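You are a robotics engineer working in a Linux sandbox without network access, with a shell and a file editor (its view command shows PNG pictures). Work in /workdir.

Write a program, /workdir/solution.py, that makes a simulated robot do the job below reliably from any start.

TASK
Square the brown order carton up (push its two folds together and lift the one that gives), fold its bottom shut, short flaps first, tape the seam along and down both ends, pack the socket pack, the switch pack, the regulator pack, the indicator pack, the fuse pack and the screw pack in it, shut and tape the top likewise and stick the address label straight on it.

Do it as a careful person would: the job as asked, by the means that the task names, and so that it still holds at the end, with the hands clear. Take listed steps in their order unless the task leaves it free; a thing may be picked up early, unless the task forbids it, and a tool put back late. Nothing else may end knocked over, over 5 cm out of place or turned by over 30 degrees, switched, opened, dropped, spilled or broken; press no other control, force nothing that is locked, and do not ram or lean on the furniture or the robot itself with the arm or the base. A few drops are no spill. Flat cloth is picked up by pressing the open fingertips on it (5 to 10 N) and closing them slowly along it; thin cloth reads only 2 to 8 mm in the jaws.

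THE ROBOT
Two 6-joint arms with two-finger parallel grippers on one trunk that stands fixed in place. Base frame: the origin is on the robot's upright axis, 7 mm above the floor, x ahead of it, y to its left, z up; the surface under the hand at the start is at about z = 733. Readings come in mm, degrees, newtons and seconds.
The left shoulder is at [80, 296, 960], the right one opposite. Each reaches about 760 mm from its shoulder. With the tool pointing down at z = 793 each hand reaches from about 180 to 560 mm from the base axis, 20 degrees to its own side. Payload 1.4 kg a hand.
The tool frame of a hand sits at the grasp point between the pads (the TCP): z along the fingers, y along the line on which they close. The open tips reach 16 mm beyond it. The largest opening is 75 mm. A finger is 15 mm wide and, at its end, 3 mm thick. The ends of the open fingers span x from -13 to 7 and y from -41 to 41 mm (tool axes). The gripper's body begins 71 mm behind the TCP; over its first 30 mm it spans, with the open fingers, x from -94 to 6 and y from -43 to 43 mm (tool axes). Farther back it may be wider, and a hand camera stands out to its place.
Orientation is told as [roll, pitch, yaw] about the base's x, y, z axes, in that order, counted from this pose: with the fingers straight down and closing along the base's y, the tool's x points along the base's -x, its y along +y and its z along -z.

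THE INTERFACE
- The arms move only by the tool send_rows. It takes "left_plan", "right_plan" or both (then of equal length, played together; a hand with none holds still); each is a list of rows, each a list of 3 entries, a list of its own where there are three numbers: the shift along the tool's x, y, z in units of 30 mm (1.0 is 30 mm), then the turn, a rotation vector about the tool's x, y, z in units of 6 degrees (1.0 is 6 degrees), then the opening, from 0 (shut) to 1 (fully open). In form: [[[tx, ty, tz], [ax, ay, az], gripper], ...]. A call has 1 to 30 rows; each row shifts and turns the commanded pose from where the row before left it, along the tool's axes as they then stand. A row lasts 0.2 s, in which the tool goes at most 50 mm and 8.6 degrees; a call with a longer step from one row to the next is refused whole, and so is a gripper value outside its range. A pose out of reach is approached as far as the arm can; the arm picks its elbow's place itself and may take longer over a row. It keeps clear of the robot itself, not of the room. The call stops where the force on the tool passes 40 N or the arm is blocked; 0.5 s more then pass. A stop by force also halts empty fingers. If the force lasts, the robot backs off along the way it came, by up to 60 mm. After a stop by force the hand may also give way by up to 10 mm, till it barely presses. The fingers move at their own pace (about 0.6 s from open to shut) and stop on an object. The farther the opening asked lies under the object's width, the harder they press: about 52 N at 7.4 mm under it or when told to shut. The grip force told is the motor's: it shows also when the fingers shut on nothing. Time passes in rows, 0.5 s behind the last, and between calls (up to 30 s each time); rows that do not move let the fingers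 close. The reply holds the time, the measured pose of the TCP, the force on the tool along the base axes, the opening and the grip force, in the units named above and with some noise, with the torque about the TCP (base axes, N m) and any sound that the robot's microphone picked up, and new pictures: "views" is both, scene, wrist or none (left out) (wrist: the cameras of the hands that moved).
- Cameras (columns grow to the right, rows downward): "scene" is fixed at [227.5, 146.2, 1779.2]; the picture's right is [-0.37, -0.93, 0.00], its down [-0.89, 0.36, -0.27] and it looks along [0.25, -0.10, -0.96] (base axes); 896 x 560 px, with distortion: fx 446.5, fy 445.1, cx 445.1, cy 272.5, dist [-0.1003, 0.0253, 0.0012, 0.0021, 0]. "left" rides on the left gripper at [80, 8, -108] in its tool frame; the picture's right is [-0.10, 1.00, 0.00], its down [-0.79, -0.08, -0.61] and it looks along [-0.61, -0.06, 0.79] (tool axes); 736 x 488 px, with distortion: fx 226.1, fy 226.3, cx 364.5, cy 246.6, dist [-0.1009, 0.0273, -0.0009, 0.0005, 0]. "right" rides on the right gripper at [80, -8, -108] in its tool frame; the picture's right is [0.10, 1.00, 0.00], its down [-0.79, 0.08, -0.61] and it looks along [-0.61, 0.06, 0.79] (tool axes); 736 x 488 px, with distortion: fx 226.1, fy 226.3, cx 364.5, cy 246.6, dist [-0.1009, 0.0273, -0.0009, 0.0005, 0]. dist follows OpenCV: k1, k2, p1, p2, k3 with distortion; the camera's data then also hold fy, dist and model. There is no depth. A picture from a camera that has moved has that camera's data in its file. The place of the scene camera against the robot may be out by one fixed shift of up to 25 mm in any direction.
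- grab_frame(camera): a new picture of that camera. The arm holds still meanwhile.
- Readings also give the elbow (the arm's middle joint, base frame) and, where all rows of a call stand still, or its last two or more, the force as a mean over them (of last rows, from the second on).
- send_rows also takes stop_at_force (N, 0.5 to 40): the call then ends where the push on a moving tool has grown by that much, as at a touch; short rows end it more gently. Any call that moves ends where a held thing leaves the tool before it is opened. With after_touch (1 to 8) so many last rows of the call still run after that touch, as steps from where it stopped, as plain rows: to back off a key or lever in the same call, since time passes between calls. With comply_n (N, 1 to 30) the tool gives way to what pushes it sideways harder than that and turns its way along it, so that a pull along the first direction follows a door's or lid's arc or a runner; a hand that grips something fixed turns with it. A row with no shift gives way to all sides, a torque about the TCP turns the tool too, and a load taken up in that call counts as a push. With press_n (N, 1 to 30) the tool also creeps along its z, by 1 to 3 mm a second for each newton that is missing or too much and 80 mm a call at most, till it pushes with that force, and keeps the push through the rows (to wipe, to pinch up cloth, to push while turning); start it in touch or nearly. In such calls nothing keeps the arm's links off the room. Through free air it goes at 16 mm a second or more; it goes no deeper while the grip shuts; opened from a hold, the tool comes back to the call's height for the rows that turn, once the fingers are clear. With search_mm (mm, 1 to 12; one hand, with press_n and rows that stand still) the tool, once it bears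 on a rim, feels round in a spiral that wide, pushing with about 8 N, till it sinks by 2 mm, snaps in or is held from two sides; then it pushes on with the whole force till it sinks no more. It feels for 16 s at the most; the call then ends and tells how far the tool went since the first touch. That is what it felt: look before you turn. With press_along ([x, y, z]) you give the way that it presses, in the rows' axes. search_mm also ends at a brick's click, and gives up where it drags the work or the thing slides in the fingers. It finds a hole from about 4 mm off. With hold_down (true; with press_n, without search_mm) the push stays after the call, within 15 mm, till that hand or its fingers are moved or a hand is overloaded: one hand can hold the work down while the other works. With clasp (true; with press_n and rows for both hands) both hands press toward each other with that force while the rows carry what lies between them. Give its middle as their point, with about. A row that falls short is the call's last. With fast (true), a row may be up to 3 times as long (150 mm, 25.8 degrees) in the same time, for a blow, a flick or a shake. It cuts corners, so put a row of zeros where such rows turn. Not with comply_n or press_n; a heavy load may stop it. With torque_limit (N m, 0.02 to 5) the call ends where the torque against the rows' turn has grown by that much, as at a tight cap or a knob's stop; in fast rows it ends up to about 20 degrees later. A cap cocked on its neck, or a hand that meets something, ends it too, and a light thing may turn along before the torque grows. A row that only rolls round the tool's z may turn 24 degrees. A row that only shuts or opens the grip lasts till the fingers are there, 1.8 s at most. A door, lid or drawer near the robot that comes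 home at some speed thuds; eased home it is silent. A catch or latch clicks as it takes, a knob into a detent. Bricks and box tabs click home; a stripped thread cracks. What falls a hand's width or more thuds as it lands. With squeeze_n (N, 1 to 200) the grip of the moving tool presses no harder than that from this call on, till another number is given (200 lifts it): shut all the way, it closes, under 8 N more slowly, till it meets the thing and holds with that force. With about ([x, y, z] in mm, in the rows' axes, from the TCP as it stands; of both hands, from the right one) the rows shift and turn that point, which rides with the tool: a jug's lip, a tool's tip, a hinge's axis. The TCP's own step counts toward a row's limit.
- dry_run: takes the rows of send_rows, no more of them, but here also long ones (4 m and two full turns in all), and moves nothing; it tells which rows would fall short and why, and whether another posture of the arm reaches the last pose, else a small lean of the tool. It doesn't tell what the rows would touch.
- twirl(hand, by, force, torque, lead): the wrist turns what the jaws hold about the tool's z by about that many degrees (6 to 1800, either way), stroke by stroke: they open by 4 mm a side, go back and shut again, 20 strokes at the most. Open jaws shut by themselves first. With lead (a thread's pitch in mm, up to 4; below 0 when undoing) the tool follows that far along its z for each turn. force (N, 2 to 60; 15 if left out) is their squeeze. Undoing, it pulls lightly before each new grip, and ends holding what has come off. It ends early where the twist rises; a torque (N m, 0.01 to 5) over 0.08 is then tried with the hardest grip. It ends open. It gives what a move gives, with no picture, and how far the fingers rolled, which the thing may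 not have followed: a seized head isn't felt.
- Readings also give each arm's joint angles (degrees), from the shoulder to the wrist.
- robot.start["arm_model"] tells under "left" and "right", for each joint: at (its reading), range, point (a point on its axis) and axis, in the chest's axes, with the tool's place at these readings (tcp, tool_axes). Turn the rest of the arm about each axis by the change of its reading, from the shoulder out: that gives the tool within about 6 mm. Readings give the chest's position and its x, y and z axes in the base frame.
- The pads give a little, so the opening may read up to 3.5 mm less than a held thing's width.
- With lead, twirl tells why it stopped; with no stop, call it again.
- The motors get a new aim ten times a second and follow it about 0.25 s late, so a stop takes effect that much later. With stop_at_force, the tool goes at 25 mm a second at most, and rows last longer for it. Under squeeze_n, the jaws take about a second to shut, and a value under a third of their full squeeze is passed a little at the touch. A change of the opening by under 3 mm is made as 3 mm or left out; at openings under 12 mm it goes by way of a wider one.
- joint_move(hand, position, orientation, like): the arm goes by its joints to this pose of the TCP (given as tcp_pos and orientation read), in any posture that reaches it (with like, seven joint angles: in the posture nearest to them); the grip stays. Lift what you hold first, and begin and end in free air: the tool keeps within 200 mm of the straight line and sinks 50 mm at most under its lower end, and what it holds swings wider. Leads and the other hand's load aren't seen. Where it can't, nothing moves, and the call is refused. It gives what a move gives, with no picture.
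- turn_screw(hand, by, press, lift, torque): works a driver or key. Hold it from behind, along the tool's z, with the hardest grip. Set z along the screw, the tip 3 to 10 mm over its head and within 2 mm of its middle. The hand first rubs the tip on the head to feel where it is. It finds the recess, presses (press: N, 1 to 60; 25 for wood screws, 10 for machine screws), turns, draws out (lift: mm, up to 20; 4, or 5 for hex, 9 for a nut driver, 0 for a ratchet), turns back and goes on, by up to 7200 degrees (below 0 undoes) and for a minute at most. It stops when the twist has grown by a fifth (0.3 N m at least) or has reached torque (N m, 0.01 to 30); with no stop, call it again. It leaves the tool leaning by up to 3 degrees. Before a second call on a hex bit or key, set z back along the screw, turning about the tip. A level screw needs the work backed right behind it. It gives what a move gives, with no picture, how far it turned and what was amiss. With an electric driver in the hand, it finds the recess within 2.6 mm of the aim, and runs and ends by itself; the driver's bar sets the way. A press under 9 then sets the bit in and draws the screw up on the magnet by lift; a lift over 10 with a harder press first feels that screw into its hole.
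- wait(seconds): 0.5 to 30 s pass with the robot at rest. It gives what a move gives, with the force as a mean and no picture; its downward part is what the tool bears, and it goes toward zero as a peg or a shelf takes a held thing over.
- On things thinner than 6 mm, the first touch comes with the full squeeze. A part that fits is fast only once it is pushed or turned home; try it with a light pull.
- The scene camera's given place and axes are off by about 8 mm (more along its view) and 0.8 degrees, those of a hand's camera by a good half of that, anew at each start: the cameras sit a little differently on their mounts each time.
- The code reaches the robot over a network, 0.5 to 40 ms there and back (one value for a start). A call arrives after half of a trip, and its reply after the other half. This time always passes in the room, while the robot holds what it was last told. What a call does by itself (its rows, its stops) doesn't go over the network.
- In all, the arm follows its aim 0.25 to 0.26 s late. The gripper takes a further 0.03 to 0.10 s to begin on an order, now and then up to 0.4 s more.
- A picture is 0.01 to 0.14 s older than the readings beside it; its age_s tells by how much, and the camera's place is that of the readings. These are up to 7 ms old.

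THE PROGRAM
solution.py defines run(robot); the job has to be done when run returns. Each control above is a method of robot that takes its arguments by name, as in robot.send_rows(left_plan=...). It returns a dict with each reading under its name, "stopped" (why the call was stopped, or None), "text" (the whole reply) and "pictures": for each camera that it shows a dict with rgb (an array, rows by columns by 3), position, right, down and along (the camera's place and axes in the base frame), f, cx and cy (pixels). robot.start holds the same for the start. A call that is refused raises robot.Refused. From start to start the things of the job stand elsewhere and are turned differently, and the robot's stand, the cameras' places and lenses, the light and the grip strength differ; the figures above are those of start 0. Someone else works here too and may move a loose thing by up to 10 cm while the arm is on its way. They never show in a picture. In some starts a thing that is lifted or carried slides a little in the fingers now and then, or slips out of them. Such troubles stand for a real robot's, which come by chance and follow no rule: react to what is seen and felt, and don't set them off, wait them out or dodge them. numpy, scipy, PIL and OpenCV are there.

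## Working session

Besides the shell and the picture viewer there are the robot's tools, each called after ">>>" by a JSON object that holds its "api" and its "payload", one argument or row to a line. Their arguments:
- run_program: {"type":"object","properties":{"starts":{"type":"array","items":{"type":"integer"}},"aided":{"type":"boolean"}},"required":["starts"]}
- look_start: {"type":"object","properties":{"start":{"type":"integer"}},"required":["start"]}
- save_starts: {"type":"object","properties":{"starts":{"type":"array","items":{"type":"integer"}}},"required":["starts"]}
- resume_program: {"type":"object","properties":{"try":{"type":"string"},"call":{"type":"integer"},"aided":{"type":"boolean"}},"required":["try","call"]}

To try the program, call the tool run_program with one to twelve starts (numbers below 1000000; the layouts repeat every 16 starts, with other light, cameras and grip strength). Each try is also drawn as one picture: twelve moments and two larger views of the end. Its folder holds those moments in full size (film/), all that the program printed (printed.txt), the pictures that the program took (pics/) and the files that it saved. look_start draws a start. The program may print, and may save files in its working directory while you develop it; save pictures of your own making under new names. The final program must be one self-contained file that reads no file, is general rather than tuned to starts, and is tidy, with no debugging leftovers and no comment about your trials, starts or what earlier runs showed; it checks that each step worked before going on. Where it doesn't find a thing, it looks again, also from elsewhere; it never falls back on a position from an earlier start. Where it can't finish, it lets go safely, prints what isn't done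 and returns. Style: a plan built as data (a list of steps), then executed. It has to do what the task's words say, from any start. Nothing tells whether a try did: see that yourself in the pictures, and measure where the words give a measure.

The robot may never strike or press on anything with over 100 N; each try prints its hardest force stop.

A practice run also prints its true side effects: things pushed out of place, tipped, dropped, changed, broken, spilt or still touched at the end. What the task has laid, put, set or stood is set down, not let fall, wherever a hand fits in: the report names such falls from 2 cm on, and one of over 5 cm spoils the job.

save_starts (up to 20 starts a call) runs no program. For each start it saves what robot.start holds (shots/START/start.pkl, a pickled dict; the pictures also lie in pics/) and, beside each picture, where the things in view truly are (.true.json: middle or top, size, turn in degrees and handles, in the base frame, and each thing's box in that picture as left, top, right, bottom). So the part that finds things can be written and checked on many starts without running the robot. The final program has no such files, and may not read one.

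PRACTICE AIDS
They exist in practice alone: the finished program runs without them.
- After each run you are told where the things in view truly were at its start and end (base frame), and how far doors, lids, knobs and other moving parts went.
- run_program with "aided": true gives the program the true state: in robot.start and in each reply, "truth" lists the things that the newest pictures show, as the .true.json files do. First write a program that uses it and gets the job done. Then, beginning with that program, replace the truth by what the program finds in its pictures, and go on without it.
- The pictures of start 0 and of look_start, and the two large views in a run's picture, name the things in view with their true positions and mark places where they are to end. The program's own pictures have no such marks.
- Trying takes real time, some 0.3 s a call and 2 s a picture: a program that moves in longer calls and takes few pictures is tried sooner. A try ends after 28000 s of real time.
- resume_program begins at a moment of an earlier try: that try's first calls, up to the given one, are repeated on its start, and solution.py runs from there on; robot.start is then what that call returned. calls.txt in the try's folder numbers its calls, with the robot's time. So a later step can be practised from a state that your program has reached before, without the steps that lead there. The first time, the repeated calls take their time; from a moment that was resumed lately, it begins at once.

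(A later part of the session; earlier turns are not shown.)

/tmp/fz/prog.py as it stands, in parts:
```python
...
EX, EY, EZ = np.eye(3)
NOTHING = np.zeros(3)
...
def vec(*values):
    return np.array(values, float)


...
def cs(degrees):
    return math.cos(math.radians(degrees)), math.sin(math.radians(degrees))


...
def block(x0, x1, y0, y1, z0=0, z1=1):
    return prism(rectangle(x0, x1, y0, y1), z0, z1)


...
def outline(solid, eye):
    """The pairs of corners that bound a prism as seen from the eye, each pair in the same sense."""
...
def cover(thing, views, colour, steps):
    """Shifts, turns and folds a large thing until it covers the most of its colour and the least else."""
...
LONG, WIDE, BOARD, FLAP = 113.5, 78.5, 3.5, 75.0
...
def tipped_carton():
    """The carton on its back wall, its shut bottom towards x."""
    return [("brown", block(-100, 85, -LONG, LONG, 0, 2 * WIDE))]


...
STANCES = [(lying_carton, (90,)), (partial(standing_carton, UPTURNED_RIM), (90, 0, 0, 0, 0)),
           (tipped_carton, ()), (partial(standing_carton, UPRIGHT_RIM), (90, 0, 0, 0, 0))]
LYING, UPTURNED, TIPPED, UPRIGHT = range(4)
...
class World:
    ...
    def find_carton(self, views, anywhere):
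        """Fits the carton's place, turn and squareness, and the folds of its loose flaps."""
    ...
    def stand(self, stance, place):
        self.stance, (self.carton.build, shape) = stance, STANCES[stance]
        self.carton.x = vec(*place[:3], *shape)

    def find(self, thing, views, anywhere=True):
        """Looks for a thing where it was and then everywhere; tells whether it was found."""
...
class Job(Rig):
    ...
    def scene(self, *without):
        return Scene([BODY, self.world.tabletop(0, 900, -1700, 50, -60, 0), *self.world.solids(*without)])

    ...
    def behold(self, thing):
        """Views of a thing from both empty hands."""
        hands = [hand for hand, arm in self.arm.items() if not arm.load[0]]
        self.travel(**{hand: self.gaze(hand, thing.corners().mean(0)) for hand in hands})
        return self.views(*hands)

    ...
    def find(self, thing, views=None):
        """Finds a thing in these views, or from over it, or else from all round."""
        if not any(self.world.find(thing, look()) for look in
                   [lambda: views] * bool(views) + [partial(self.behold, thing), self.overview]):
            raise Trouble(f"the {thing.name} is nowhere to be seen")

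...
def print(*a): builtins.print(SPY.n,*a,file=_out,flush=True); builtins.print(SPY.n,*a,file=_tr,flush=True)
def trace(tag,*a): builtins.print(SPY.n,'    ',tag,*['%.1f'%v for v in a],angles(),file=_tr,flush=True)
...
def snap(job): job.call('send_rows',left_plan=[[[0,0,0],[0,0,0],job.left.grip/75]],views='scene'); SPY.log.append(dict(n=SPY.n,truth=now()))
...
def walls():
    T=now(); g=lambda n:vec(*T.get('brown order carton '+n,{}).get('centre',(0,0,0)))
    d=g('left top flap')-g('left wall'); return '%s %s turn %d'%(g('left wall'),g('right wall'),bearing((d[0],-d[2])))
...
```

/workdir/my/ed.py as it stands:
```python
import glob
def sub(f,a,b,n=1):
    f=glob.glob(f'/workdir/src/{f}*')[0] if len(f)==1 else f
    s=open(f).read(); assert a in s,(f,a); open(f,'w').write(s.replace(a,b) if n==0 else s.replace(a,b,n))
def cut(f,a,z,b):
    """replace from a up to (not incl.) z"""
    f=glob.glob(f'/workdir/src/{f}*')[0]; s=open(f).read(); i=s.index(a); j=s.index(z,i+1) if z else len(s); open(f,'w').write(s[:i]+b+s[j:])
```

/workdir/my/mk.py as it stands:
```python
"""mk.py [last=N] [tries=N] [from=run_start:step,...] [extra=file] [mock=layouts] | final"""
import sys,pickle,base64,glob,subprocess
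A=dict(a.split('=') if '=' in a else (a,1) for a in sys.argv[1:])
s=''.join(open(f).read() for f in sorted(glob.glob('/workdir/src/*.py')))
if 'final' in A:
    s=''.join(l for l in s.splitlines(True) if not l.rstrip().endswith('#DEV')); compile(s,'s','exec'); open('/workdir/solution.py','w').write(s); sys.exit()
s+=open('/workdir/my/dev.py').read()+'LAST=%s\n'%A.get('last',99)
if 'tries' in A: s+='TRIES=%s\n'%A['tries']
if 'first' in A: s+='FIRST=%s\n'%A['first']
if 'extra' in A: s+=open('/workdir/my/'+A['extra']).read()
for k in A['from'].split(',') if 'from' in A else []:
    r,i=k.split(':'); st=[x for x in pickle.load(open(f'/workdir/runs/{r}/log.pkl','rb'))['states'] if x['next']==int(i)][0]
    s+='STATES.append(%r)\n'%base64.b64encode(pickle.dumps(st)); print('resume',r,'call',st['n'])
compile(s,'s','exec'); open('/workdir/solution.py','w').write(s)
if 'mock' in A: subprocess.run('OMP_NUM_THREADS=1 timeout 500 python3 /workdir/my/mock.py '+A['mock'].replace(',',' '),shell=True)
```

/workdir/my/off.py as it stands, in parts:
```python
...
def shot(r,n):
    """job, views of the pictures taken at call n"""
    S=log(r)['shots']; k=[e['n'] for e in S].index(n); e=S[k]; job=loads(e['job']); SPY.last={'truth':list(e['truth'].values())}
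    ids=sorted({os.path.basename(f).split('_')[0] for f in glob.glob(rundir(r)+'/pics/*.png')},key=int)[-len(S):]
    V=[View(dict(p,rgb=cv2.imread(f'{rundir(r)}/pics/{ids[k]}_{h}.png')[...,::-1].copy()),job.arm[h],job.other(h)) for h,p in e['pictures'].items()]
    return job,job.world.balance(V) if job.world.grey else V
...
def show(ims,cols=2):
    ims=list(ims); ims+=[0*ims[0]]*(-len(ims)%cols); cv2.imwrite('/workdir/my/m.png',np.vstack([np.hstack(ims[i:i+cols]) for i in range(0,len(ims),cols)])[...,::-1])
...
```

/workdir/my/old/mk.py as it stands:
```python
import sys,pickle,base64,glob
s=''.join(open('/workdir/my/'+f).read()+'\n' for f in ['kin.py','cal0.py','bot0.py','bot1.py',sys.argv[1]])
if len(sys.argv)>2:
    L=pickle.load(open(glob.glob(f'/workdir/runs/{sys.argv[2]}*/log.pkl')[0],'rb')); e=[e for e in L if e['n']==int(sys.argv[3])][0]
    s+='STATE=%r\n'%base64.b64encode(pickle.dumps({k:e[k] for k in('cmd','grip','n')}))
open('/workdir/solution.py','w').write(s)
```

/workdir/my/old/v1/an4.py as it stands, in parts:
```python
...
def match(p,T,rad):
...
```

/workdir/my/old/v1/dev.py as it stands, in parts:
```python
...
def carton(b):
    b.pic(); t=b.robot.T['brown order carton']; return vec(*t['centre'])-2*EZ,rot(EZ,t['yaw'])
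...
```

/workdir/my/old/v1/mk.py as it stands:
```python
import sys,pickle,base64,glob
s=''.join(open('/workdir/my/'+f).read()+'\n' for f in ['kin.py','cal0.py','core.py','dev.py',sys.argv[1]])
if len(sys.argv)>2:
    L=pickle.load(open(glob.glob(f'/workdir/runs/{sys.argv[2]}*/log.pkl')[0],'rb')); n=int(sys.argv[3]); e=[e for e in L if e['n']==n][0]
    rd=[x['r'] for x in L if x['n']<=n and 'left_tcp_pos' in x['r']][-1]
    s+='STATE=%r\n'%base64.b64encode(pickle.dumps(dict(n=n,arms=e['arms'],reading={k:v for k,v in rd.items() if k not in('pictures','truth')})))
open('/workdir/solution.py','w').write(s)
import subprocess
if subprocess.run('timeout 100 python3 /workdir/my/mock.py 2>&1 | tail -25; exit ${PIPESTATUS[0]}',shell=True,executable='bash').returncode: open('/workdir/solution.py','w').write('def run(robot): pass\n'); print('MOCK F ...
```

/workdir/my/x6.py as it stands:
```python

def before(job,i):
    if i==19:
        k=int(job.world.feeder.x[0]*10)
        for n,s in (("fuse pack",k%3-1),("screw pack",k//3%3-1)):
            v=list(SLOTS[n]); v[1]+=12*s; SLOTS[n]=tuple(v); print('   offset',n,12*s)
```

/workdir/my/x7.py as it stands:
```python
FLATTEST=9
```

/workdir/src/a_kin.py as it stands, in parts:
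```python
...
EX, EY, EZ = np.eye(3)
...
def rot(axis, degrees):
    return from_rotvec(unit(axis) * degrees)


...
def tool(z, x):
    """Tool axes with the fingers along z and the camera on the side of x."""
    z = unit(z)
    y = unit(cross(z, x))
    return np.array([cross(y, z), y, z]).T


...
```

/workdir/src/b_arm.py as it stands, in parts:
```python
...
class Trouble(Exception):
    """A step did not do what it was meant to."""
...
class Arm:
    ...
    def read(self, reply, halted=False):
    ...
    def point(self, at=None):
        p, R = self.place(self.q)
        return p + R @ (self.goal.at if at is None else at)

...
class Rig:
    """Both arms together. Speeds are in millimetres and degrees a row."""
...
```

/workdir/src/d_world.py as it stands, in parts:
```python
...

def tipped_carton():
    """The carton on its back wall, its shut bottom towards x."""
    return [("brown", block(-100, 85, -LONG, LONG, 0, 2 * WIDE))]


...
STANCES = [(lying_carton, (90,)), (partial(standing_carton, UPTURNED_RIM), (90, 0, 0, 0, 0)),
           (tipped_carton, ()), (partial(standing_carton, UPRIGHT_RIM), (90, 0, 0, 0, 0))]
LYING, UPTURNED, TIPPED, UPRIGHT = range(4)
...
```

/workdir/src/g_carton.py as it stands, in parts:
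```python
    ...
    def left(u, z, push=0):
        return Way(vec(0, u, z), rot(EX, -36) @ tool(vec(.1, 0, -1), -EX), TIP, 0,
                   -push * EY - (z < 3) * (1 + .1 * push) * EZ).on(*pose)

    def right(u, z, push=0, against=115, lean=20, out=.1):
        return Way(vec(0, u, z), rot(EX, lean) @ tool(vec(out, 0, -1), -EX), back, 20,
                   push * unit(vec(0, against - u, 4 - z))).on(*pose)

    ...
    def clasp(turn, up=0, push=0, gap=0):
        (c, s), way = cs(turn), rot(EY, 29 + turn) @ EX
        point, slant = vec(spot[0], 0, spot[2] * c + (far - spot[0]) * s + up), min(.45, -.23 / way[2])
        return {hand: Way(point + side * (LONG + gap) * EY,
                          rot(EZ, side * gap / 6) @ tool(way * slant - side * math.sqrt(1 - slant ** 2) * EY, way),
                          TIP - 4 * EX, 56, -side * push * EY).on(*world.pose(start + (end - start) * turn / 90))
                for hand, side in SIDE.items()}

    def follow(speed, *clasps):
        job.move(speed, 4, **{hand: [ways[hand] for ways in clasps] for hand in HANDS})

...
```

View /workdir/my/m.png

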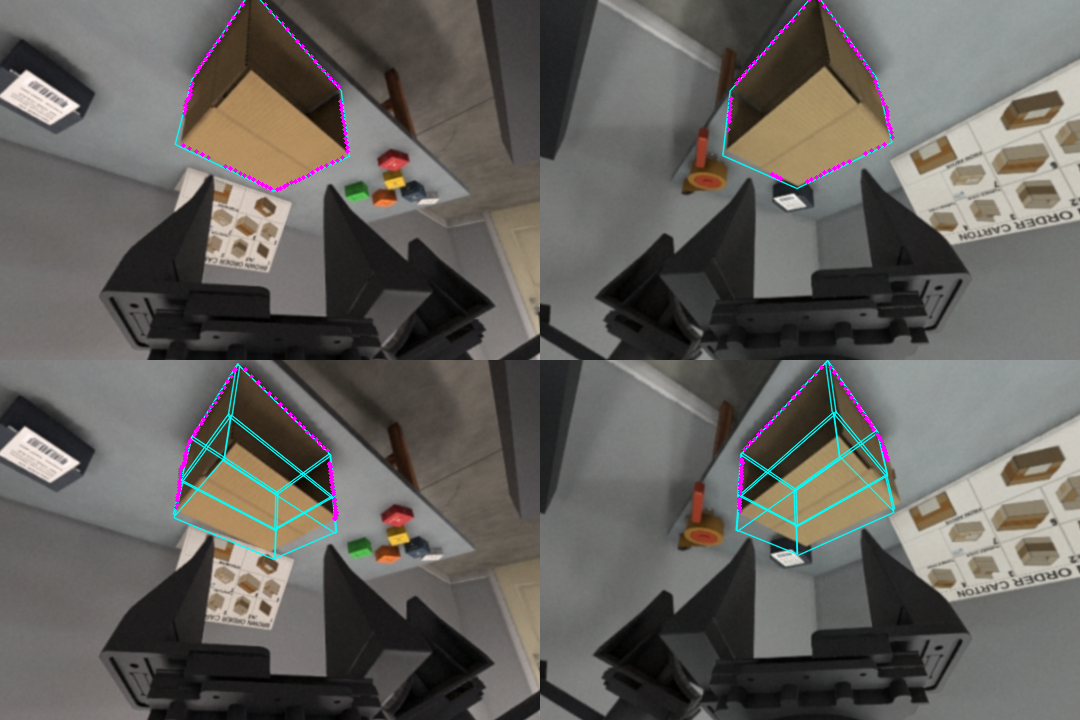

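```bash
cd /workdir && sed -n '/^def silhouette\|^def cover/,/^$/p;/^def refine/,/^$/p' src/c_see.py | head -20; grep -n "^def \|^class \|    def " src/c_see.py; sed -n '/^def cover/,$p' src/c_see.py | head -40
```

```text
def refine(thing, views, things, radii=(8, 4, 3), spread=vec(15, 15, 10)):
    """Fits the thing to its outlines; gives the share of the outline that agrees."""
    start = thing.x.copy()
    for radius in radii:
        found = [(view.pose(), *edges(view, thing, things, radius)) for view in views]

def cover(thing, views, colour, steps):
    """Shifts, turns and folds a large thing until it covers the most of its colour and the least else."""
    worth = [cv2.resize(2 * view.mask[colour].astype(np.float32) - view.free, None, fx=.25, fy=.25,
                        interpolation=cv2.INTER_AREA) / 255 for view in views]
    start = thing.x.copy()

5:def colours(shift=0.0, card=.4):
19:def lookup(image, pixels):
24:def patch(across, along, z=0):
29:def hue_image(rgb):
35:def own_hand(width):
45:class View:
48:    def __init__(self, picture, arm, other):
59:    def pose(self):
63:    def rays(self, pixels):
68:    def project(self, points):
73:    def unblocked(self, filled, other):
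88:    def tint(self):
94:    def balance(self, grey, limits):
101:class Thing:
105:    def __init__(self, name, world, build, x=NOTHING, weight=(0, NOTHING), bulk=()):
110:    def seat(self, x=None):
115:    def pose(self, x=None):
121:    def parts(self, x=None):
126:    def corners(self, x=None):
130:def outline(solid, eye):
140:def edges(view, thing, things, radius):
175:def crossings(view, colour, pixels, normals, radius):
192:def misses(pose, corners, match):
199:def refine(thing, views, things, radii=(8, 4, 3), spread=vec(15, 15, 10)):
205:        def residuals(x):
213:def cover(thing, views, colour, steps):
219:    def score(x):
241:def paint(chart, points, value, origin=GRID[0, 0]):
247:def gaps(shapes):
254:    def gap(points):
261:def overhead(views, colour, z):
271:def search(thing, views, layers, yaws, allowed, count=3):
295:def landmark(views, colour):
def cover(thing, views, colour, steps):
    """Shifts, turns and folds a large thing until it covers the most of its colour and the least else."""
    worth = [cv2.resize(2 * view.mask[colour].astype(np.float32) - view.free, None, fx=.25, fy=.25,
                        interpolation=cv2.INTER_AREA) / 255 for view in views]
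    start = thing.x.copy()

    def score(x):
        solids, total = np.array([solid.reshape(-1, 3) for _, solid in thing.parts(x)]), 0
        for view, chart in zip(views, worth):
            shadow = np.zeros(chart.shape, np.uint8)
            for pixels in np.clip(4 * view.project(solids) - 6, -1e4, 1e4).astype(np.int32):
                cv2.fillConvexPoly(shadow, cv2.convexHull(pixels), 1, shift=4)
            total += chart[shadow > 0].sum()
        return total - 15 * (abs(x - start) / steps).sum()

    best = score(start)
    for scale in (1, 1, 1, 1, 1, .5, .5, .5, .25, .25, .12):
        for step in scale * np.vstack([sign * np.diag(steps)[steps > 1] for sign in (1, -1)]):
            value = score(thing.x + step)
            if value > best:
                best, thing.x = value, thing.x + step
    return best


CELL = 4
GRID = np.stack(np.meshgrid(np.arange(40, 960, CELL), np.arange(-840, 960, CELL), 0, indexing="ij"), -1)[:, :, 0]


def paint(chart, points, value, origin=GRID[0, 0]):
    """Fills the hull of some points on a chart of the table."""
    cells = (points.reshape(-1, 3) - origin)[:, 1::-1] / CELL
    cv2.fillConvexPoly(chart, cv2.convexHull((16 * cells).astype(np.int32)), value, shift=4)


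def gaps(shapes):
    """A function that tells how far points lie from the nearest of these shapes, seen from above."""
    chart = np.ones(GRID.shape[:2], np.uint8)
    for shape in shapes:
        paint(chart, shape, 0)
    chart = CELL * cv2.distanceTransform(chart, cv2.DIST_L2, 5)
```

```bash
cd /workdir && cat > my/st.py <<'E'
exec(open('/workdir/my/off.py').read())
import re
np.set_printoptions(precision=2,suppress=True,formatter={'float':lambda v:'%.2f'%v})
runs=sorted(os.path.basename(d) for p in sys.argv[1:] for d in glob.glob(f'/workdir/runs/{p}*'))
R={6:[],13:[],14:[]}
for r in runs:
    s=None
    for l in open(f'/workdir/runs/{r}/trace.txt'):
        m=re.match(r'\d+ == (\d+)',l)
        if m: s=int(m[1]); t=False
        if 'turned' in l: t=True
        if s in R and t and 'see carton' in l:
            t=False; job,V=shot(r,int(l.split()[0])); W=job.world; st,x=W.stance,W.carton.x[:3].copy()
            total=sum(v.mask['brown'].astype(np.float32).sum() for v in V)/255/16
            o=[]
            for k in (st,st-1):
                W.stand(k,x); c=cover(W.carton,V,'brown',vec(25,25,12,.01,.01,.01,.01,.01)[:len(W.carton.x)]); o+=[c/total,W.find_carton(V,False)]
            R[s].append((r,*o))
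for s,X in R.items():
    A=np.array([x[1:] for x in X]); print(s,len(X))
    for n,v in (('cov new',A[:,0]),('cov diff',A[:,0]-A[:,2]),('fit new',A[:,1]),('fit diff',A[:,1]-A[:,3])):
        i=np.argsort(v); print('  ',n,'%.3f'%np.median(v),'max %.3f'%v.max(),[(X[k][0],'%.3f'%v[k]) for k in i[:4]])
E
time python3 my/st.py 102 097 096
```

```text
6 35
   cov new 0.862 max 0.892 [('102_start155', '0.773'), ('096_start135', '0.799'), ('097_start151', '0.813'), ('102_start152', '0.825')]
   cov diff 0.172 max 0.192 [('102_start155', '0.155'), ('096_start135', '0.155'), ('097_start146', '0.158'), ('096_start130', '0.161')]
   fit new 0.746 max 0.804 [('096_start135', '0.603'), ('096_start134', '0.676'), ('097_start146', '0.677'), ('102_start152', '0.679')]
   fit diff 0.427 max 0.511 [('096_start135', '0.363'), ('102_start152', '0.375'), ('096_start134', '0.387'), ('097_start146', '0.389')]
13 34
   cov new 0.782 max 0.834 [('096_start135', '0.525'), ('096_start137', '0.661'), ('102_start156', '0.670'), ('102_start152', '0.678')]
   cov diff 0.184 max 0.221 [('102_start155', '0.163'), ('096_start128', '0.164'), ('096_start136', '0.164'), ('102_start152', '0.165')]
   fit new 0.554 max 0.617 [('096_start135', '0.383'), ('102_start152', '0.477'), ('096_start137', '0.490'), ('102_start153', '0.508')]
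   fit diff 0.143 max 0.218 [('096_start135', '0.034'), ('102_start153', '0.089'), ('102_start152', '0.095'), ('096_start137', '0.106')]
14 34
   cov new 0.799 max 0.837 [('102_start155', '0.662'), ('102_start157', '0.690'), ('102_start154', '0.722'), ('102_start158', '0.725')]
   cov diff 0.018 max 0.031 [('102_start155', '-0.030'), ('102_start154', '0.010'), ('096_start139', '0.011'), ('097_start150', '0.013')]
   fit new 0.714 max 0.788 [('102_start155', '0.558'), ('102_start154', '0.665'), ('096_start135', '0.665'), ('102_start153', '0.666')]
   fit diff 0.244 max 0.325 [('102_start155', '-0.048'), ('102_start161', '0.209'), ('096_start139', '0.209'), ('097_start146', '0.211')]
real	0m31.826s
user	0m31.593s
sys	0m0.916s
```

```bash
cd /workdir && python3 - <<'E'
import sys; sys.path.insert(0,'my')
from ed import sub
sub('d','''def tipped_carton():
    """The carton on its back wall, its shut bottom towards x."""
    return [("brown", block(-100, 85, -LONG, LONG, 0, 2 * WIDE))]
''','''def tipped_carton(opening):
    """The carton on its back wall, its shut bottom towards x."""
    solid = block(-100, 85, -LONG, LONG, 0, 2 * WIDE)
    return [("brown", solid + (solid[..., 2:] - WIDE) * cs(opening)[0] * EY)]
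''')
sub('d','(tipped_carton, ())','(tipped_carton, (90,))')
sub('my/st.py',"W.stand(k,x); c=cover(W.carton,V,'brown',vec(25,25,12,.01,.01,.01,.01,.01)[:len(W.carton.x)]); o+=[c/total,W.find_carton(V,False)]",
"W.stand(k,x); W.carton.x[4:]=90*(s==13); f=W.find_carton(V,True); c=cover(W.carton,V,'brown',vec(2,2,2,.01,.01,.01,.01,.01)[:len(W.carton.x)]); o+=[c/total,f]\n                if k==2==st: OP.append(W.carton.x[3])")
sub('my/st.py',"R={","OP=[];R={")
open('my/st.py','a').write("print(np.array(OP))\n")
E
time python3 my/st.py 102 097 096 095 094
```

```text
6 35
   cov new 0.861 max 0.893 [('102_start155', '0.772'), ('096_start135', '0.799'), ('097_start151', '0.811'), ('102_start152', '0.824')]
   cov diff 0.166 max 0.186 [('102_start155', '0.148'), ('097_start146', '0.156'), ('096_start130', '0.156'), ('096_start132', '0.158')]
   fit new 0.746 max 0.808 [('096_start135', '0.609'), ('097_start146', '0.677'), ('102_start152', '0.679'), ('097_start141', '0.684')]
   fit diff 0.424 max 0.515 [('096_start135', '0.369'), ('102_start152', '0.375'), ('097_start146', '0.389'), ('097_start141', '0.390')]
13 34
   cov new 0.787 max 0.831 [('096_start135', '0.512'), ('096_start137', '0.659'), ('102_start152', '0.671'), ('102_start156', '0.673')]
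   cov diff 0.033 max 0.044 [('096_start135', '0.015'), ('096_start137', '0.020'), ('102_start152', '0.022'), ('102_start153', '0.026')]
   fit new 0.563 max 0.624 [('096_start135', '0.372'), ('102_start152', '0.476'), ('097_start147', '0.504'), ('096_start136', '0.525')]
   fit diff 0.211 max 0.273 [('096_start135', '0.057'), ('102_start152', '0.150'), ('097_start147', '0.160'), ('096_start136', '0.175')]
14 34
   cov new 0.800 max 0.837 [('102_start155', '0.667'), ('102_start157', '0.692'), ('102_start154', '0.726'), ('102_start158', '0.731')]
   cov diff 0.018 max 0.029 [('102_start155', '-0.031'), ('102_start154', '0.008'), ('102_start161', '0.009'), ('096_start134', '0.010')]
   fit new 0.714 max 0.788 [('102_start155', '0.558'), ('102_start154', '0.665'), ('096_start135', '0.665'), ('102_start153', '0.666')]
   fit diff 0.231 max 0.313 [('102_start155', '-0.037'), ('096_start133', '0.187'), ('097_start143', '0.198'), ('102_start161', '0.200')]
[89.49 86.69 86.15 88.22 88.93 86.26 89.62 89.75 89.66 86.84 86.40 85.38 89.70 89.05 86.76 87.93 89.45 88.24 88.45 88.59 88.68 85.99 89.38 90.30 85.47 86.39 89.36 89.85 88.67 88.03 88.83 85.97 85.59
 88.93]
real	0m41.615s
user	0m41.550s
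sys	0m0.856s
```

```bash
cd /workdir && python3 - <<'E'
import sys; sys.path.insert(0,'my')
from ed import sub
sub('d','''    def stand(self, stance, place):
        self.stance, (self.carton.build, shape) = stance, STANCES[stance]
        self.carton.x = vec(*place[:3], *shape)
''','''    def stand(self, stance, x):
        """Puts the carton in a stance; what x does not tell of its shape is as usual for that stance."""
        self.stance, (self.carton.build, shape) = stance, STANCES[stance]
        self.carton.x = vec(*x, *shape[len(x) - 3:])

    def tell_stance(self, views):
        """After a turn that may have failed, keeps the stance that fits best; the tipped carton shows less outline."""
        place, fits = self.carton.x[:3], []
        for stance, shape in self.stances:
            self.stand(stance, (*place, *shape))
            fits.append((self.find_carton(views, True) + .1 * (stance == TIPPED), stance, shape))
        _, stance, shape = max(fits)
        self.stand(stance, (*place, *shape))
''')
sub('d','self.corner, self.loose = NOTHING, ()','self.corner, self.loose, self.stances = NOTHING, (), ()')
sub('g','''def roll_over(job, stance):
    """Clasps''','''def quarter_turn(job):
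    """Clasps''')
sub('g','''    world, carton = job.world, job.world.carton
    if world.stance > stance:
        return
    spot, far''','''    world, carton, stance = job.world, job.world.carton, job.world.stance
    spot, far''')
sub('g','''    follow(10, *(clasp(turn, 18, 7)''','''    world.stances = (stance, tuple(carton.x[3:])), (stance + 1, ())
    follow(10, *(clasp(turn, 18, 7)''')
sub('g','''clasp(90, 15, gap=35))
    job.find(carton)
''','''clasp(90, 15, gap=35))


def check_turn(job):
    """Looks whether a turn that was begun has come off."""
    if job.world.stances:
        views = job.behold(job.world.carton)
        job.world.tell_stance(views)
        job.find(job.world.carton, views)
        job.world.stances = ()


def roll_over(job, stance):
    check_turn(job)
    if job.world.stance == stance:
        quarter_turn(job)
        check_turn(job)
    if job.world.stance == stance:
        raise Trouble("the carton has not turned over")
''')
E
grep -n "\.stand(" src/*.py; cat > /tmp/x.py <<'E'
def before(job,i):
    W=job.world
    if W.stance==2: W.stand(2,W.carton.x)
_mv=Rig.move
def mv(job,speed=30,turn=6,**routes):
    if SPY.step in(6,13,14) and len(routes)==2 and isinstance(routes['left'],list) and len(routes['left'])==7:
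        for k in range(7):
            _mv(job,speed,turn,**{h:r[k] for h,r in routes.items()})
            print('   k',k,*[a.point()-a.goal.point for a in job.arm.values()],walls(),job.left.goal.point,job.left.width,job.right.width)
            if k in (0,2): snap(job)
    else: _mv(job,speed,turn,**routes)
Rig.move=mv
E
python3 my/mk.py from=102_start155:14 last=14 extra=/tmp/x.py
```

```text
src/d_world.py:285:            self.stand(stance, (*place, *shape))
src/d_world.py:288:        self.stand(stance, (*place, *shape))
src/g_carton.py:123:    job.world.stand(LYING, carton.x[:3] + .7 * shift * pose[1][:, 1])
src/g_carton.py:162:    world.stand(stance + 1, job.station)Traceback (most recent call last):
  File "/workdir/my/mk.py", line 10, in <module>
    if 'extra' in A: s+=open('/workdir/my/'+A['extra']).read()
                        ~~~~^^^^^^^^^^^^^^^^^^^^^^^^^^^
FileNotFoundError: [Errno 2] No such file or directory: '/workdir/my//tmp/x.py'
```

```bash
cd /workdir && cp /tmp/x.py my/x6.py && head -3 /tmp/x.py > my/x7.py && python3 my/mk.py from=102_start155:14 last=14 extra=x7.py
```

```text
resume 102_start155 call 282
```

>>> {"api": "resume_program", "payload": {
  "try": "102_start155",
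  "call": 282,
  "aided": true
}}

```text
start 155: the program ran to its end; ended at 720 s after 26 calls; force stops 0; side effects: none; picture: runs/103_start155/film.png
truly, at the start (base frame, mm): socket pack middle [505.0, 566.0, 769.0], turned -94.0 degrees; brown order carton inside top [486.0, 242.0, 826.0], turned -89.0 degrees; switch pack middle [381.0, 609.0, 769.0], turned 8.0 degrees; regulator pack middle [670.0, 584.0, 768.0], turned 17.0 degrees; indicator pack middle [366.0, 398.0, 761.0], turned -156.0 degrees; fuse pack middle [399.0, 498.0, 763.0], turned 171.0 degrees; screw pack middle [717.0, 488.0, 762.0], turned -83.0 degrees; address label middle [726.0, -303.0, 823.0], turned -110.0 degrees; brown order carton right bottom flap middle [447.0, 56.0, 752.0], turned to -0.0 degrees (shut 90.0, open 0.0); brown order carton back bottom flap middle [443.0, 91.0, 758.0], turned to 0.0 degrees (shut 90.0, open 0.0); brown order carton left bottom flap middle [445.0, 277.0, 756.0], turned to 0.0 degrees (shut 90.0, open 0.0); brown order carton right wall middle [535.0, 57.0, 752.0], turned to 2.0 degrees (shut 90.0, open 0.0); brown order carton back wall middle [534.0, 92.0, 758.0], turned to 178.0 degrees (shut 90.0, open 0.0); brown order carton front bottom flap middle [442.0, 241.0, 749.0], turned to 0.0 degrees (shut 90.0, open 0.0); brown order carton left wall middle [533.0, 277.0, 756.0], turned to 2.0 degrees (shut 90.0, open 0.0); brown order carton right top flap middle [622.0, 58.0, 752.0], turned to -0.0 degrees (shut 90.0, open 0.0)
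truly, at the end (base frame, mm): brown order carton middle [540.0, 9.0, 802.0], turned -92.0 degrees; socket pack middle [516.0, 490.0, 769.0], turned -94.0 degrees; brown order carton inside top [464.0, 12.0, 755.0], turned -92.0 degrees; switch pack middle [381.0, 609.0, 769.0], turned 8.0 degrees; regulator pack middle [469.0, 598.0, 768.0], turned 36.0 degrees; indicator pack middle [366.0, 398.0, 761.0], turned -156.0 degrees; fuse pack middle [399.0, 498.0, 763.0], turned 171.0 degrees; screw pack middle [363.0, 707.0, 762.0], turned 54.0 degrees; address label middle [726.0, -303.0, 823.0], turned -110.0 degrees; brown order carton back top flap middle [387.0, 9.0, 894.0], turned to 1.1 degrees (shut 90.0, open 0.0); brown order carton right top flap middle [459.0, -103.0, 890.0], turned to -0.0 degrees (shut 90.0, open 0.0); brown order carton left top flap middle [468.0, 121.0, 890.0], turned to 0.1 degrees (shut 90.0, open 0.0); brown order carton back wall middle [387.0, 9.0, 802.0], turned to 92.6 degrees (shut 90.0, open 0.0); brown order carton front top flap middle [540.0, 9.0, 894.0], turned to 0.8 degrees (shut 90.0, open 0.0); brown order carton right wall middle [459.0, -103.0, 802.0], turned to 87.4 degrees (shut 90.0, open 0.0); brown order carton left wall middle [468.0, 121.0, 802.0], turned to 87.4 degrees (shut 90.0, open 0.0)
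truly, parts that move: brown order carton right bottom flap turns from 90 (shut) to 0 (open) degrees: -0 at the start, -0 to 149.8 on the way, 89.9 at the end; brown order carton back bottom flap turns from 90 (shut) to 0 (open) degrees: 0 at the start, 0 to 90.3 on the way, 90.3 at the end; brown order carton left bottom flap turns from 90 (shut) to 0 (open) degrees: 0 at the start, 0 to 150.8 on the way, 89.9 at the end; brown order carton right wall turns from 90 (shut) to 0 (open) degrees: 2 at the start, 2 to 135 on the way, 87.4 at the end; brown order carton back wall turns from 90 (shut) to 0 (open) degrees: 178 at the start, 45 to 178 on the way, 92.6 at the end; brown order carton front bottom flap turns from 90 (shut) to 0 (open) degrees: 0 at the start, 0 to 90.4 on the way, 90.2 at the end; brown order carton left wall turns from 90 (shut) to 0 (open) degrees: 2 at the start, 2 to 135 on the way, 87.4 at the end; brown order carton right top flap turns from 90 (shut) to 0 (open) degrees: -0 at the start, -0 to -0 on the way, -0 at the end
```

```bash
cd /workdir && cut -c1-170 runs/103_start155/trace.txt | grep -v "see [tlsrif]"; grep -h turned runs/09[4-7]*/trace.txt runs/102*/trace.txt | sed 's/.*turned//' | python3 -c "
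import sys,re
R=[[int(v) for v in re.findall(r'-?\d+',l)] for l in sys.stdin]
R.sort(key=lambda r:-max(map(abs,r[:6])))
for r in R[:5]: print(r)
print([r for r in R if r[-1]==-99])"; python3 my/mk.py from=102_start155:14 last=14 extra=x6.py tries=1
```

```text
282 resumed 0.0 [array([0, -0, -0]), array([-0, -0, -0])]
282 == 14 stand the carton on its bottom t654 real 0
284    span 227 lw87 lb90 rb90 fb90
285    turned [8 -2 28] [12 0 35] [519 119 826] [525 -105 826] turn -180
289    see carton [490 6 2 90] d [30 -4 2] 0.62 err [-57 -9 1] lw87 lb90 fb90
289 stand the carton on its bottom: the carton has not turned over
301    see carton [491 5 2 90] d [0 -1 0] 0.55 err [-56 -10 1] 
303    span 226 lw87 lb90 rb90 fb90
304    turned [2 -1 -1] [-3 0 1] [465 120 818] [459 -103 823] turn -91
308    see carton [463 9 -2 91 0 0 0 0] d [3 -1 -2] 0.74 err [1 -4 -0] lw87
308 == end t719 real 70
[8, -4, 28, 13, -1, 35, 519, 118, 826, 524, -105, 826, -180]
[9, -1, -2, -1, 0, -1, 433, 157, 884, 426, -67, 884, 88]
[1, 3, -3, -8, 0, -1, 428, 123, 813, 418, -101, 812, -90]
[8, -1, 2, -5, 1, 0, 429, 158, 815, 424, -66, 817, -91]
[6, 3, 1, -8, 1, -4, 427, 125, 814, 417, -99, 813, -91]
[[4, 1, 2, -2, 2, 2, 431, 121, 807, 422, -102, 807, -99]]
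resume 102_start155 call 282
```

>>> {"api": "resume_program", "payload": {
  "try": "102_start155",
  "call": 282,
  "aided": true
}}

```text
start 155: the program ran to its end; ended at 681 s after 15 calls; force stops 0; side effects: none; picture: runs/104_start155/film.png
truly, at the start (base frame, mm): socket pack middle [505.0, 566.0, 769.0], turned -94.0 degrees; brown order carton inside top [486.0, 242.0, 826.0], turned -89.0 degrees; switch pack middle [381.0, 609.0, 769.0], turned 8.0 degrees; regulator pack middle [670.0, 584.0, 768.0], turned 17.0 degrees; indicator pack middle [366.0, 398.0, 761.0], turned -156.0 degrees; fuse pack middle [399.0, 498.0, 763.0], turned 171.0 degrees; screw pack middle [717.0, 488.0, 762.0], turned -83.0 degrees; address label middle [726.0, -303.0, 823.0], turned -110.0 degrees; brown order carton right bottom flap middle [447.0, 56.0, 752.0], turned to -0.0 degrees (shut 90.0, open 0.0); brown order carton back bottom flap middle [443.0, 91.0, 758.0], turned to 0.0 degrees (shut 90.0, open 0.0); brown order carton left bottom flap middle [445.0, 277.0, 756.0], turned to 0.0 degrees (shut 90.0, open 0.0); brown order carton right wall middle [535.0, 57.0, 752.0], turned to 2.0 degrees (shut 90.0, open 0.0); brown order carton back wall middle [534.0, 92.0, 758.0], turned to 178.0 degrees (shut 90.0, open 0.0); brown order carton front bottom flap middle [442.0, 241.0, 749.0], turned to 0.0 degrees (shut 90.0, open 0.0); brown order carton left wall middle [533.0, 277.0, 756.0], turned to 2.0 degrees (shut 90.0, open 0.0); brown order carton right top flap middle [622.0, 58.0, 752.0], turned to -0.0 degrees (shut 90.0, open 0.0)
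truly, at the end (base frame, mm): brown order carton middle [519.0, 12.0, 903.0], turned -89.0 degrees; socket pack middle [516.0, 490.0, 769.0], turned -94.0 degrees; switch pack middle [381.0, 609.0, 769.0], turned 8.0 degrees; regulator pack middle [469.0, 598.0, 768.0], turned 36.0 degrees; indicator pack middle [366.0, 398.0, 761.0], turned -156.0 degrees; fuse pack middle [399.0, 498.0, 763.0], turned 171.0 degrees; screw pack middle [363.0, 707.0, 762.0], turned 54.0 degrees; address label middle [726.0, -303.0, 823.0], turned -110.0 degrees; brown order carton front top flap middle [428.0, 10.0, 902.0], turned to 0.8 degrees (shut 90.0, open 0.0); brown order carton left top flap middle [429.0, 118.0, 826.0], turned to 0.0 degrees (shut 90.0, open 0.0); brown order carton right top flap middle [435.0, -105.0, 826.0], turned to -0.0 degrees (shut 90.0, open 0.0); brown order carton left wall middle [517.0, 121.0, 826.0], turned to 87.4 degrees (shut 90.0, open 0.0); brown order carton right wall middle [522.0, -103.0, 826.0], turned to 87.4 degrees (shut 90.0, open 0.0); brown order carton left bottom flap middle [567.0, 84.0, 827.0], turned to 90.0 degrees (shut 90.0, open 0.0); brown order carton right bottom flap middle [570.0, -64.0, 824.0], turned to 90.0 degrees (shut 90.0, open 0.0); brown order carton back top flap middle [428.0, 3.0, 750.0], turned to 1.1 degrees (shut 90.0, open 0.0)
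truly, parts that move: brown order carton right bottom flap turns from 90 (shut) to 0 (open) degrees: -0 at the start, -0 to 90 on the way, 90 at the end; brown order carton back bottom flap turns from 90 (shut) to 0 (open) degrees: 0 at the start, 0 to 0 on the way, 0 at the end; brown order carton left bottom flap turns from 90 (shut) to 0 (open) degrees: 0 at the start, 0 to 90.3 on the way, 90 at the end; brown order carton right wall turns from 90 (shut) to 0 (open) degrees: 2 at the start, 2 to 87.4 on the way, 87.4 at the end; brown order carton back wall turns from 90 (shut) to 0 (open) degrees: 178 at the start, 92.6 to 178 on the way, 92.6 at the end; brown order carton front bottom flap turns from 90 (shut) to 0 (open) degrees: 0 at the start, 0 to 0 on the way, 0 at the end; brown order carton left wall turns from 90 (shut) to 0 (open) degrees: 2 at the start, 2 to 87.5 on the way, 87.4 at the end; brown order carton right top flap turns from 90 (shut) to 0 (open) degrees: -0 at the start, -0 to -0 on the way, -0 at the end
```

```bash
cd /workdir && cut -c1-170 runs/104_start155/trace.txt | grep -v "see [tlsrif]"; ls runs/104_start155/pics | tail -14; grep gauge runs/102_start155/out.txt; python3 - <<'E'
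exec(open('/workdir/my/off.py').read())
job,V=shot('102_start155',282)
np.set_printoptions(formatter={'float':lambda v:'%.1f'%v})
for a in job.arm.values(): print(a.trim)
fs=sorted(glob.glob('/workdir/runs/104_start155/pics/*scene.png'))[-2:]
show([cv2.resize(cv2.imread(f)[130:400,350:680,::-1],None,fx=1.8,fy=1.8,interpolation=cv2.INTER_CUBIC) for f in fs])
E
```

```text
282 resumed 0.0 [array([0, -0, -0]), array([-0, -0, -0])]
282 == 14 stand the carton on its bottom t654 real 0
284    span 227 lw87 lb90 rb90
285    k 0 [-3 -0 -1] [-6 -1 -5] [483 114 842] [485 -110 838] turn -178 [477 117 879] 56.0 56.0
287    k 1 [-2 -1 -1] [-6 -1 -6] [479 114 854] [478 -109 849] turn -164 [479 118 892] 56.0 55.9
288    k 2 [-2 -1 -1] [-5 -1 -4] [496 115 851] [495 -108 848] turn -173 [481 119 896] 56.0 56.0
290    k 3 [-2 -2 -2] [-4 -2 -3] [502 115 840] [502 -109 837] turn -174 [483 120 892] 56.0 56.0
291    k 4 [1 -3 9] [0 -1 12] [507 115 832] [507 -109 832] turn -172 [485 121 880] 56.0 55.9
292    k 5 [5 -4 18] [7 -1 26] [518 116 826] [520 -108 826] turn -180 [487 122 860] 56.0 56.0
293    k 6 [8 -4 27] [13 0 37] [518 118 826] [523 -105 826] turn -180 [490 124 834] 55.9 55.9
293    turned [8 -4 27] [13 0 37] [518 118 826] [523 -105 826] turn -180
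297    see carton [489 7 2 89] d [29 -3 2] 0.61 err [-57 -7 1] lw87 lb90 rb90
297 stand the carton on its bottom: the carton has not turned over
297 FAILED
297 == end t680 real 31
325_left.json
325_left.png
325_right.json
325_right.png
329_scene.json
329_scene.png
332_scene.json
332_scene.png
340_left.json
340_left.png
340_right.json
340_right.png
29   gauge [-1 2 -0 6] corner [251 813 7] station [460 10 0] [0 -0 -1] [1 1 1] [-0 -1 0] [1 0 1] [-1 -1 1] [1 1 0] [-0 0 0] [-1 0 1] [0 0 -0]
[-0.2 -0.3 -0.0 1.6 -1.1 1.6 0.0 0.1 0.1 0.6 -0.2 2.1 1.8 0.1 -0.5 3.3 1.0 -13.7 0.3 -0.4 -0.0]
[-0.3 -0.7 0.5 1.1 -1.8 1.2 0.0 0.0 0.3 0.9 0.2 -2.0 -1.7 -0.1 -1.2 0.1 -4.4 -6.5 -0.1 0.2 0.1]
```

View /workdir/my/m.png

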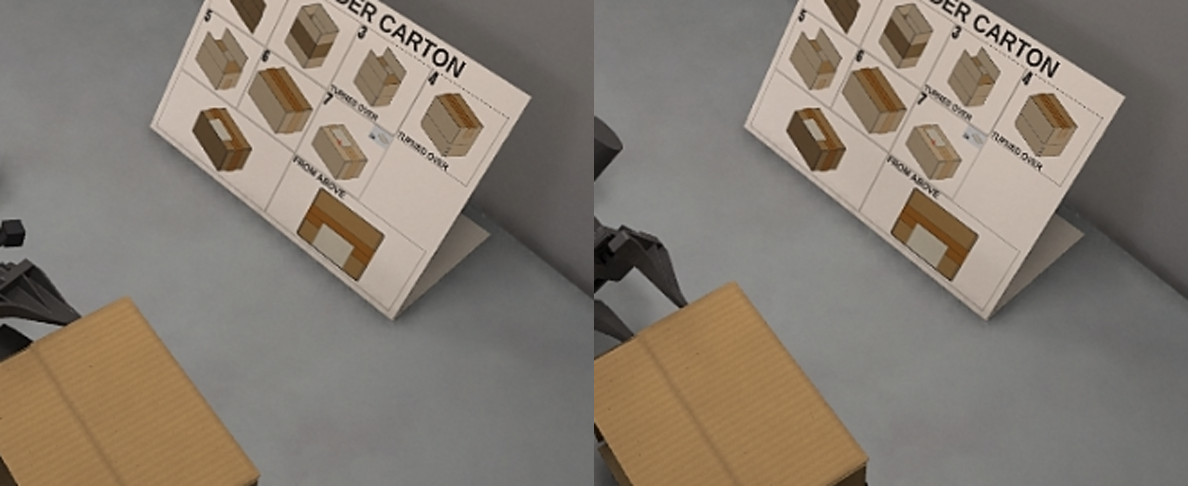

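```bash
cd /workdir && python3 - <<'E'
import sys; sys.path.insert(0,'my')
from ed import sub,cut
sub('g','def quarter_turn(job):','def quarter_turn(job, grip, tilt):')
sub('g','''                          rot(EZ, side * gap / 6) @ tool(way * slant - side * math.sqrt(1 - slant ** 2) * EY, way),
''','''                          rot(EZ, side * gap / 6) @ rot(way, -side * tilt)
                          @ tool(way * slant - side * math.sqrt(1 - slant ** 2) * EY, way),
''')
sub('g','clasp(0, push=7))','clasp(0, push=grip))')
sub('g','clasp(turn, 18, 7)','clasp(turn, 18, grip)')
sub('g','clasp(90, push=7)','clasp(90, push=grip)')
cut('g','def roll_over(job, stance):','    if job.world.stance == stance:\n        raise','''def roll_over(job, stance):
    """Turns the carton on from this stance; if it swings back between the fingers, they press harder and at a tilt."""
    check_turn(job)
    for grip, tilt in ((7, 0), (9, 1.5), (10, -1.5)):
        if job.world.stance == stance:
            if tilt: print('  !roll again')  #DEV
            quarter_turn(job, grip, tilt)
            check_turn(job)
''')
E
grep -n -A3 "^def rot\b\|^def rot(" src/a_kin.py; python3 my/mk.py from=102_start155:14 last=14 extra=x6.py tries=1; sed -i 's/((7, 0), (9, 1.5), (10, -1.5))/((7, 1),)/; s/if k in (0,2): snap(job)/pass/' solution.py
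```

```text
57:def rot(axis, degrees):
58-    return from_rotvec(unit(axis) * degrees)
59-
60-
resume 102_start155 call 282
```

>>> {"api": "resume_program", "payload": {
  "try": "102_start155",
  "call": 282,
  "aided": true
}}

```text
start 155: the program ran to its end; ended at 679 s after 13 calls; force stops 0; side effects: none; picture: runs/105_start155/film.png
truly, at the start (base frame, mm): socket pack middle [505.0, 566.0, 769.0], turned -94.0 degrees; brown order carton inside top [486.0, 242.0, 826.0], turned -89.0 degrees; switch pack middle [381.0, 609.0, 769.0], turned 8.0 degrees; regulator pack middle [670.0, 584.0, 768.0], turned 17.0 degrees; indicator pack middle [366.0, 398.0, 761.0], turned -156.0 degrees; fuse pack middle [399.0, 498.0, 763.0], turned 171.0 degrees; screw pack middle [717.0, 488.0, 762.0], turned -83.0 degrees; address label middle [726.0, -303.0, 823.0], turned -110.0 degrees; brown order carton right bottom flap middle [447.0, 56.0, 752.0], turned to -0.0 degrees (shut 90.0, open 0.0); brown order carton back bottom flap middle [443.0, 91.0, 758.0], turned to 0.0 degrees (shut 90.0, open 0.0); brown order carton left bottom flap middle [445.0, 277.0, 756.0], turned to 0.0 degrees (shut 90.0, open 0.0); brown order carton right wall middle [535.0, 57.0, 752.0], turned to 2.0 degrees (shut 90.0, open 0.0); brown order carton back wall middle [534.0, 92.0, 758.0], turned to 178.0 degrees (shut 90.0, open 0.0); brown order carton front bottom flap middle [442.0, 241.0, 749.0], turned to 0.0 degrees (shut 90.0, open 0.0); brown order carton left wall middle [533.0, 277.0, 756.0], turned to 2.0 degrees (shut 90.0, open 0.0); brown order carton right top flap middle [622.0, 58.0, 752.0], turned to -0.0 degrees (shut 90.0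, open 0.0)
truly, at the end (base frame, mm): brown order carton middle [539.0, 9.0, 802.0], turned -91.0 degrees; socket pack middle [516.0, 490.0, 769.0], turned -94.0 degrees; brown order carton inside top [463.0, 11.0, 755.0], turned -91.0 degrees; switch pack middle [381.0, 609.0, 769.0], turned 8.0 degrees; regulator pack middle [469.0, 598.0, 768.0], turned 36.0 degrees; indicator pack middle [366.0, 398.0, 761.0], turned -156.0 degrees; fuse pack middle [399.0, 498.0, 763.0], turned 171.0 degrees; screw pack middle [363.0, 707.0, 762.0], turned 54.0 degrees; address label middle [726.0, -303.0, 823.0], turned -110.0 degrees; brown order carton back top flap middle [386.0, 6.0, 894.0], turned to 1.1 degrees (shut 90.0, open 0.0); brown order carton right top flap middle [460.0, -104.0, 890.0], turned to -0.0 degrees (shut 90.0, open 0.0); brown order carton left top flap middle [465.0, 119.0, 890.0], turned to -0.0 degrees (shut 90.0, open 0.0); brown order carton back wall middle [386.0, 6.0, 802.0], turned to 92.6 degrees (shut 90.0, open 0.0); brown order carton front top flap middle [539.0, 9.0, 894.0], turned to 0.8 degrees (shut 90.0, open 0.0); brown order carton right wall middle [460.0, -104.0, 802.0], turned to 87.4 degrees (shut 90.0, open 0.0); brown order carton left wall middle [465.0, 119.0, 802.0], turned to 87.4 degrees (shut 90.0, open 0.0)
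truly, parts that move: brown order carton right bottom flap turns from 90 (shut) to 0 (open) degrees: -0 at the start, -0 to 90 on the way, 90 at the end; brown order carton back bottom flap turns from 90 (shut) to 0 (open) degrees: 0 at the start, 0 to 0 on the way, 0 at the end; brown order carton left bottom flap turns from 90 (shut) to 0 (open) degrees: 0 at the start, 0 to 90.3 on the way, 90 at the end; brown order carton right wall turns from 90 (shut) to 0 (open) degrees: 2 at the start, 2 to 87.4 on the way, 87.4 at the end; brown order carton back wall turns from 90 (shut) to 0 (open) degrees: 178 at the start, 92.6 to 178 on the way, 92.6 at the end; brown order carton front bottom flap turns from 90 (shut) to 0 (open) degrees: 0 at the start, 0 to 0 on the way, 0 at the end; brown order carton left wall turns from 90 (shut) to 0 (open) degrees: 2 at the start, 2 to 87.4 on the way, 87.4 at the end; brown order carton right top flap turns from 90 (shut) to 0 (open) degrees: -0 at the start, -0 to -0 on the way, -0 at the end
```

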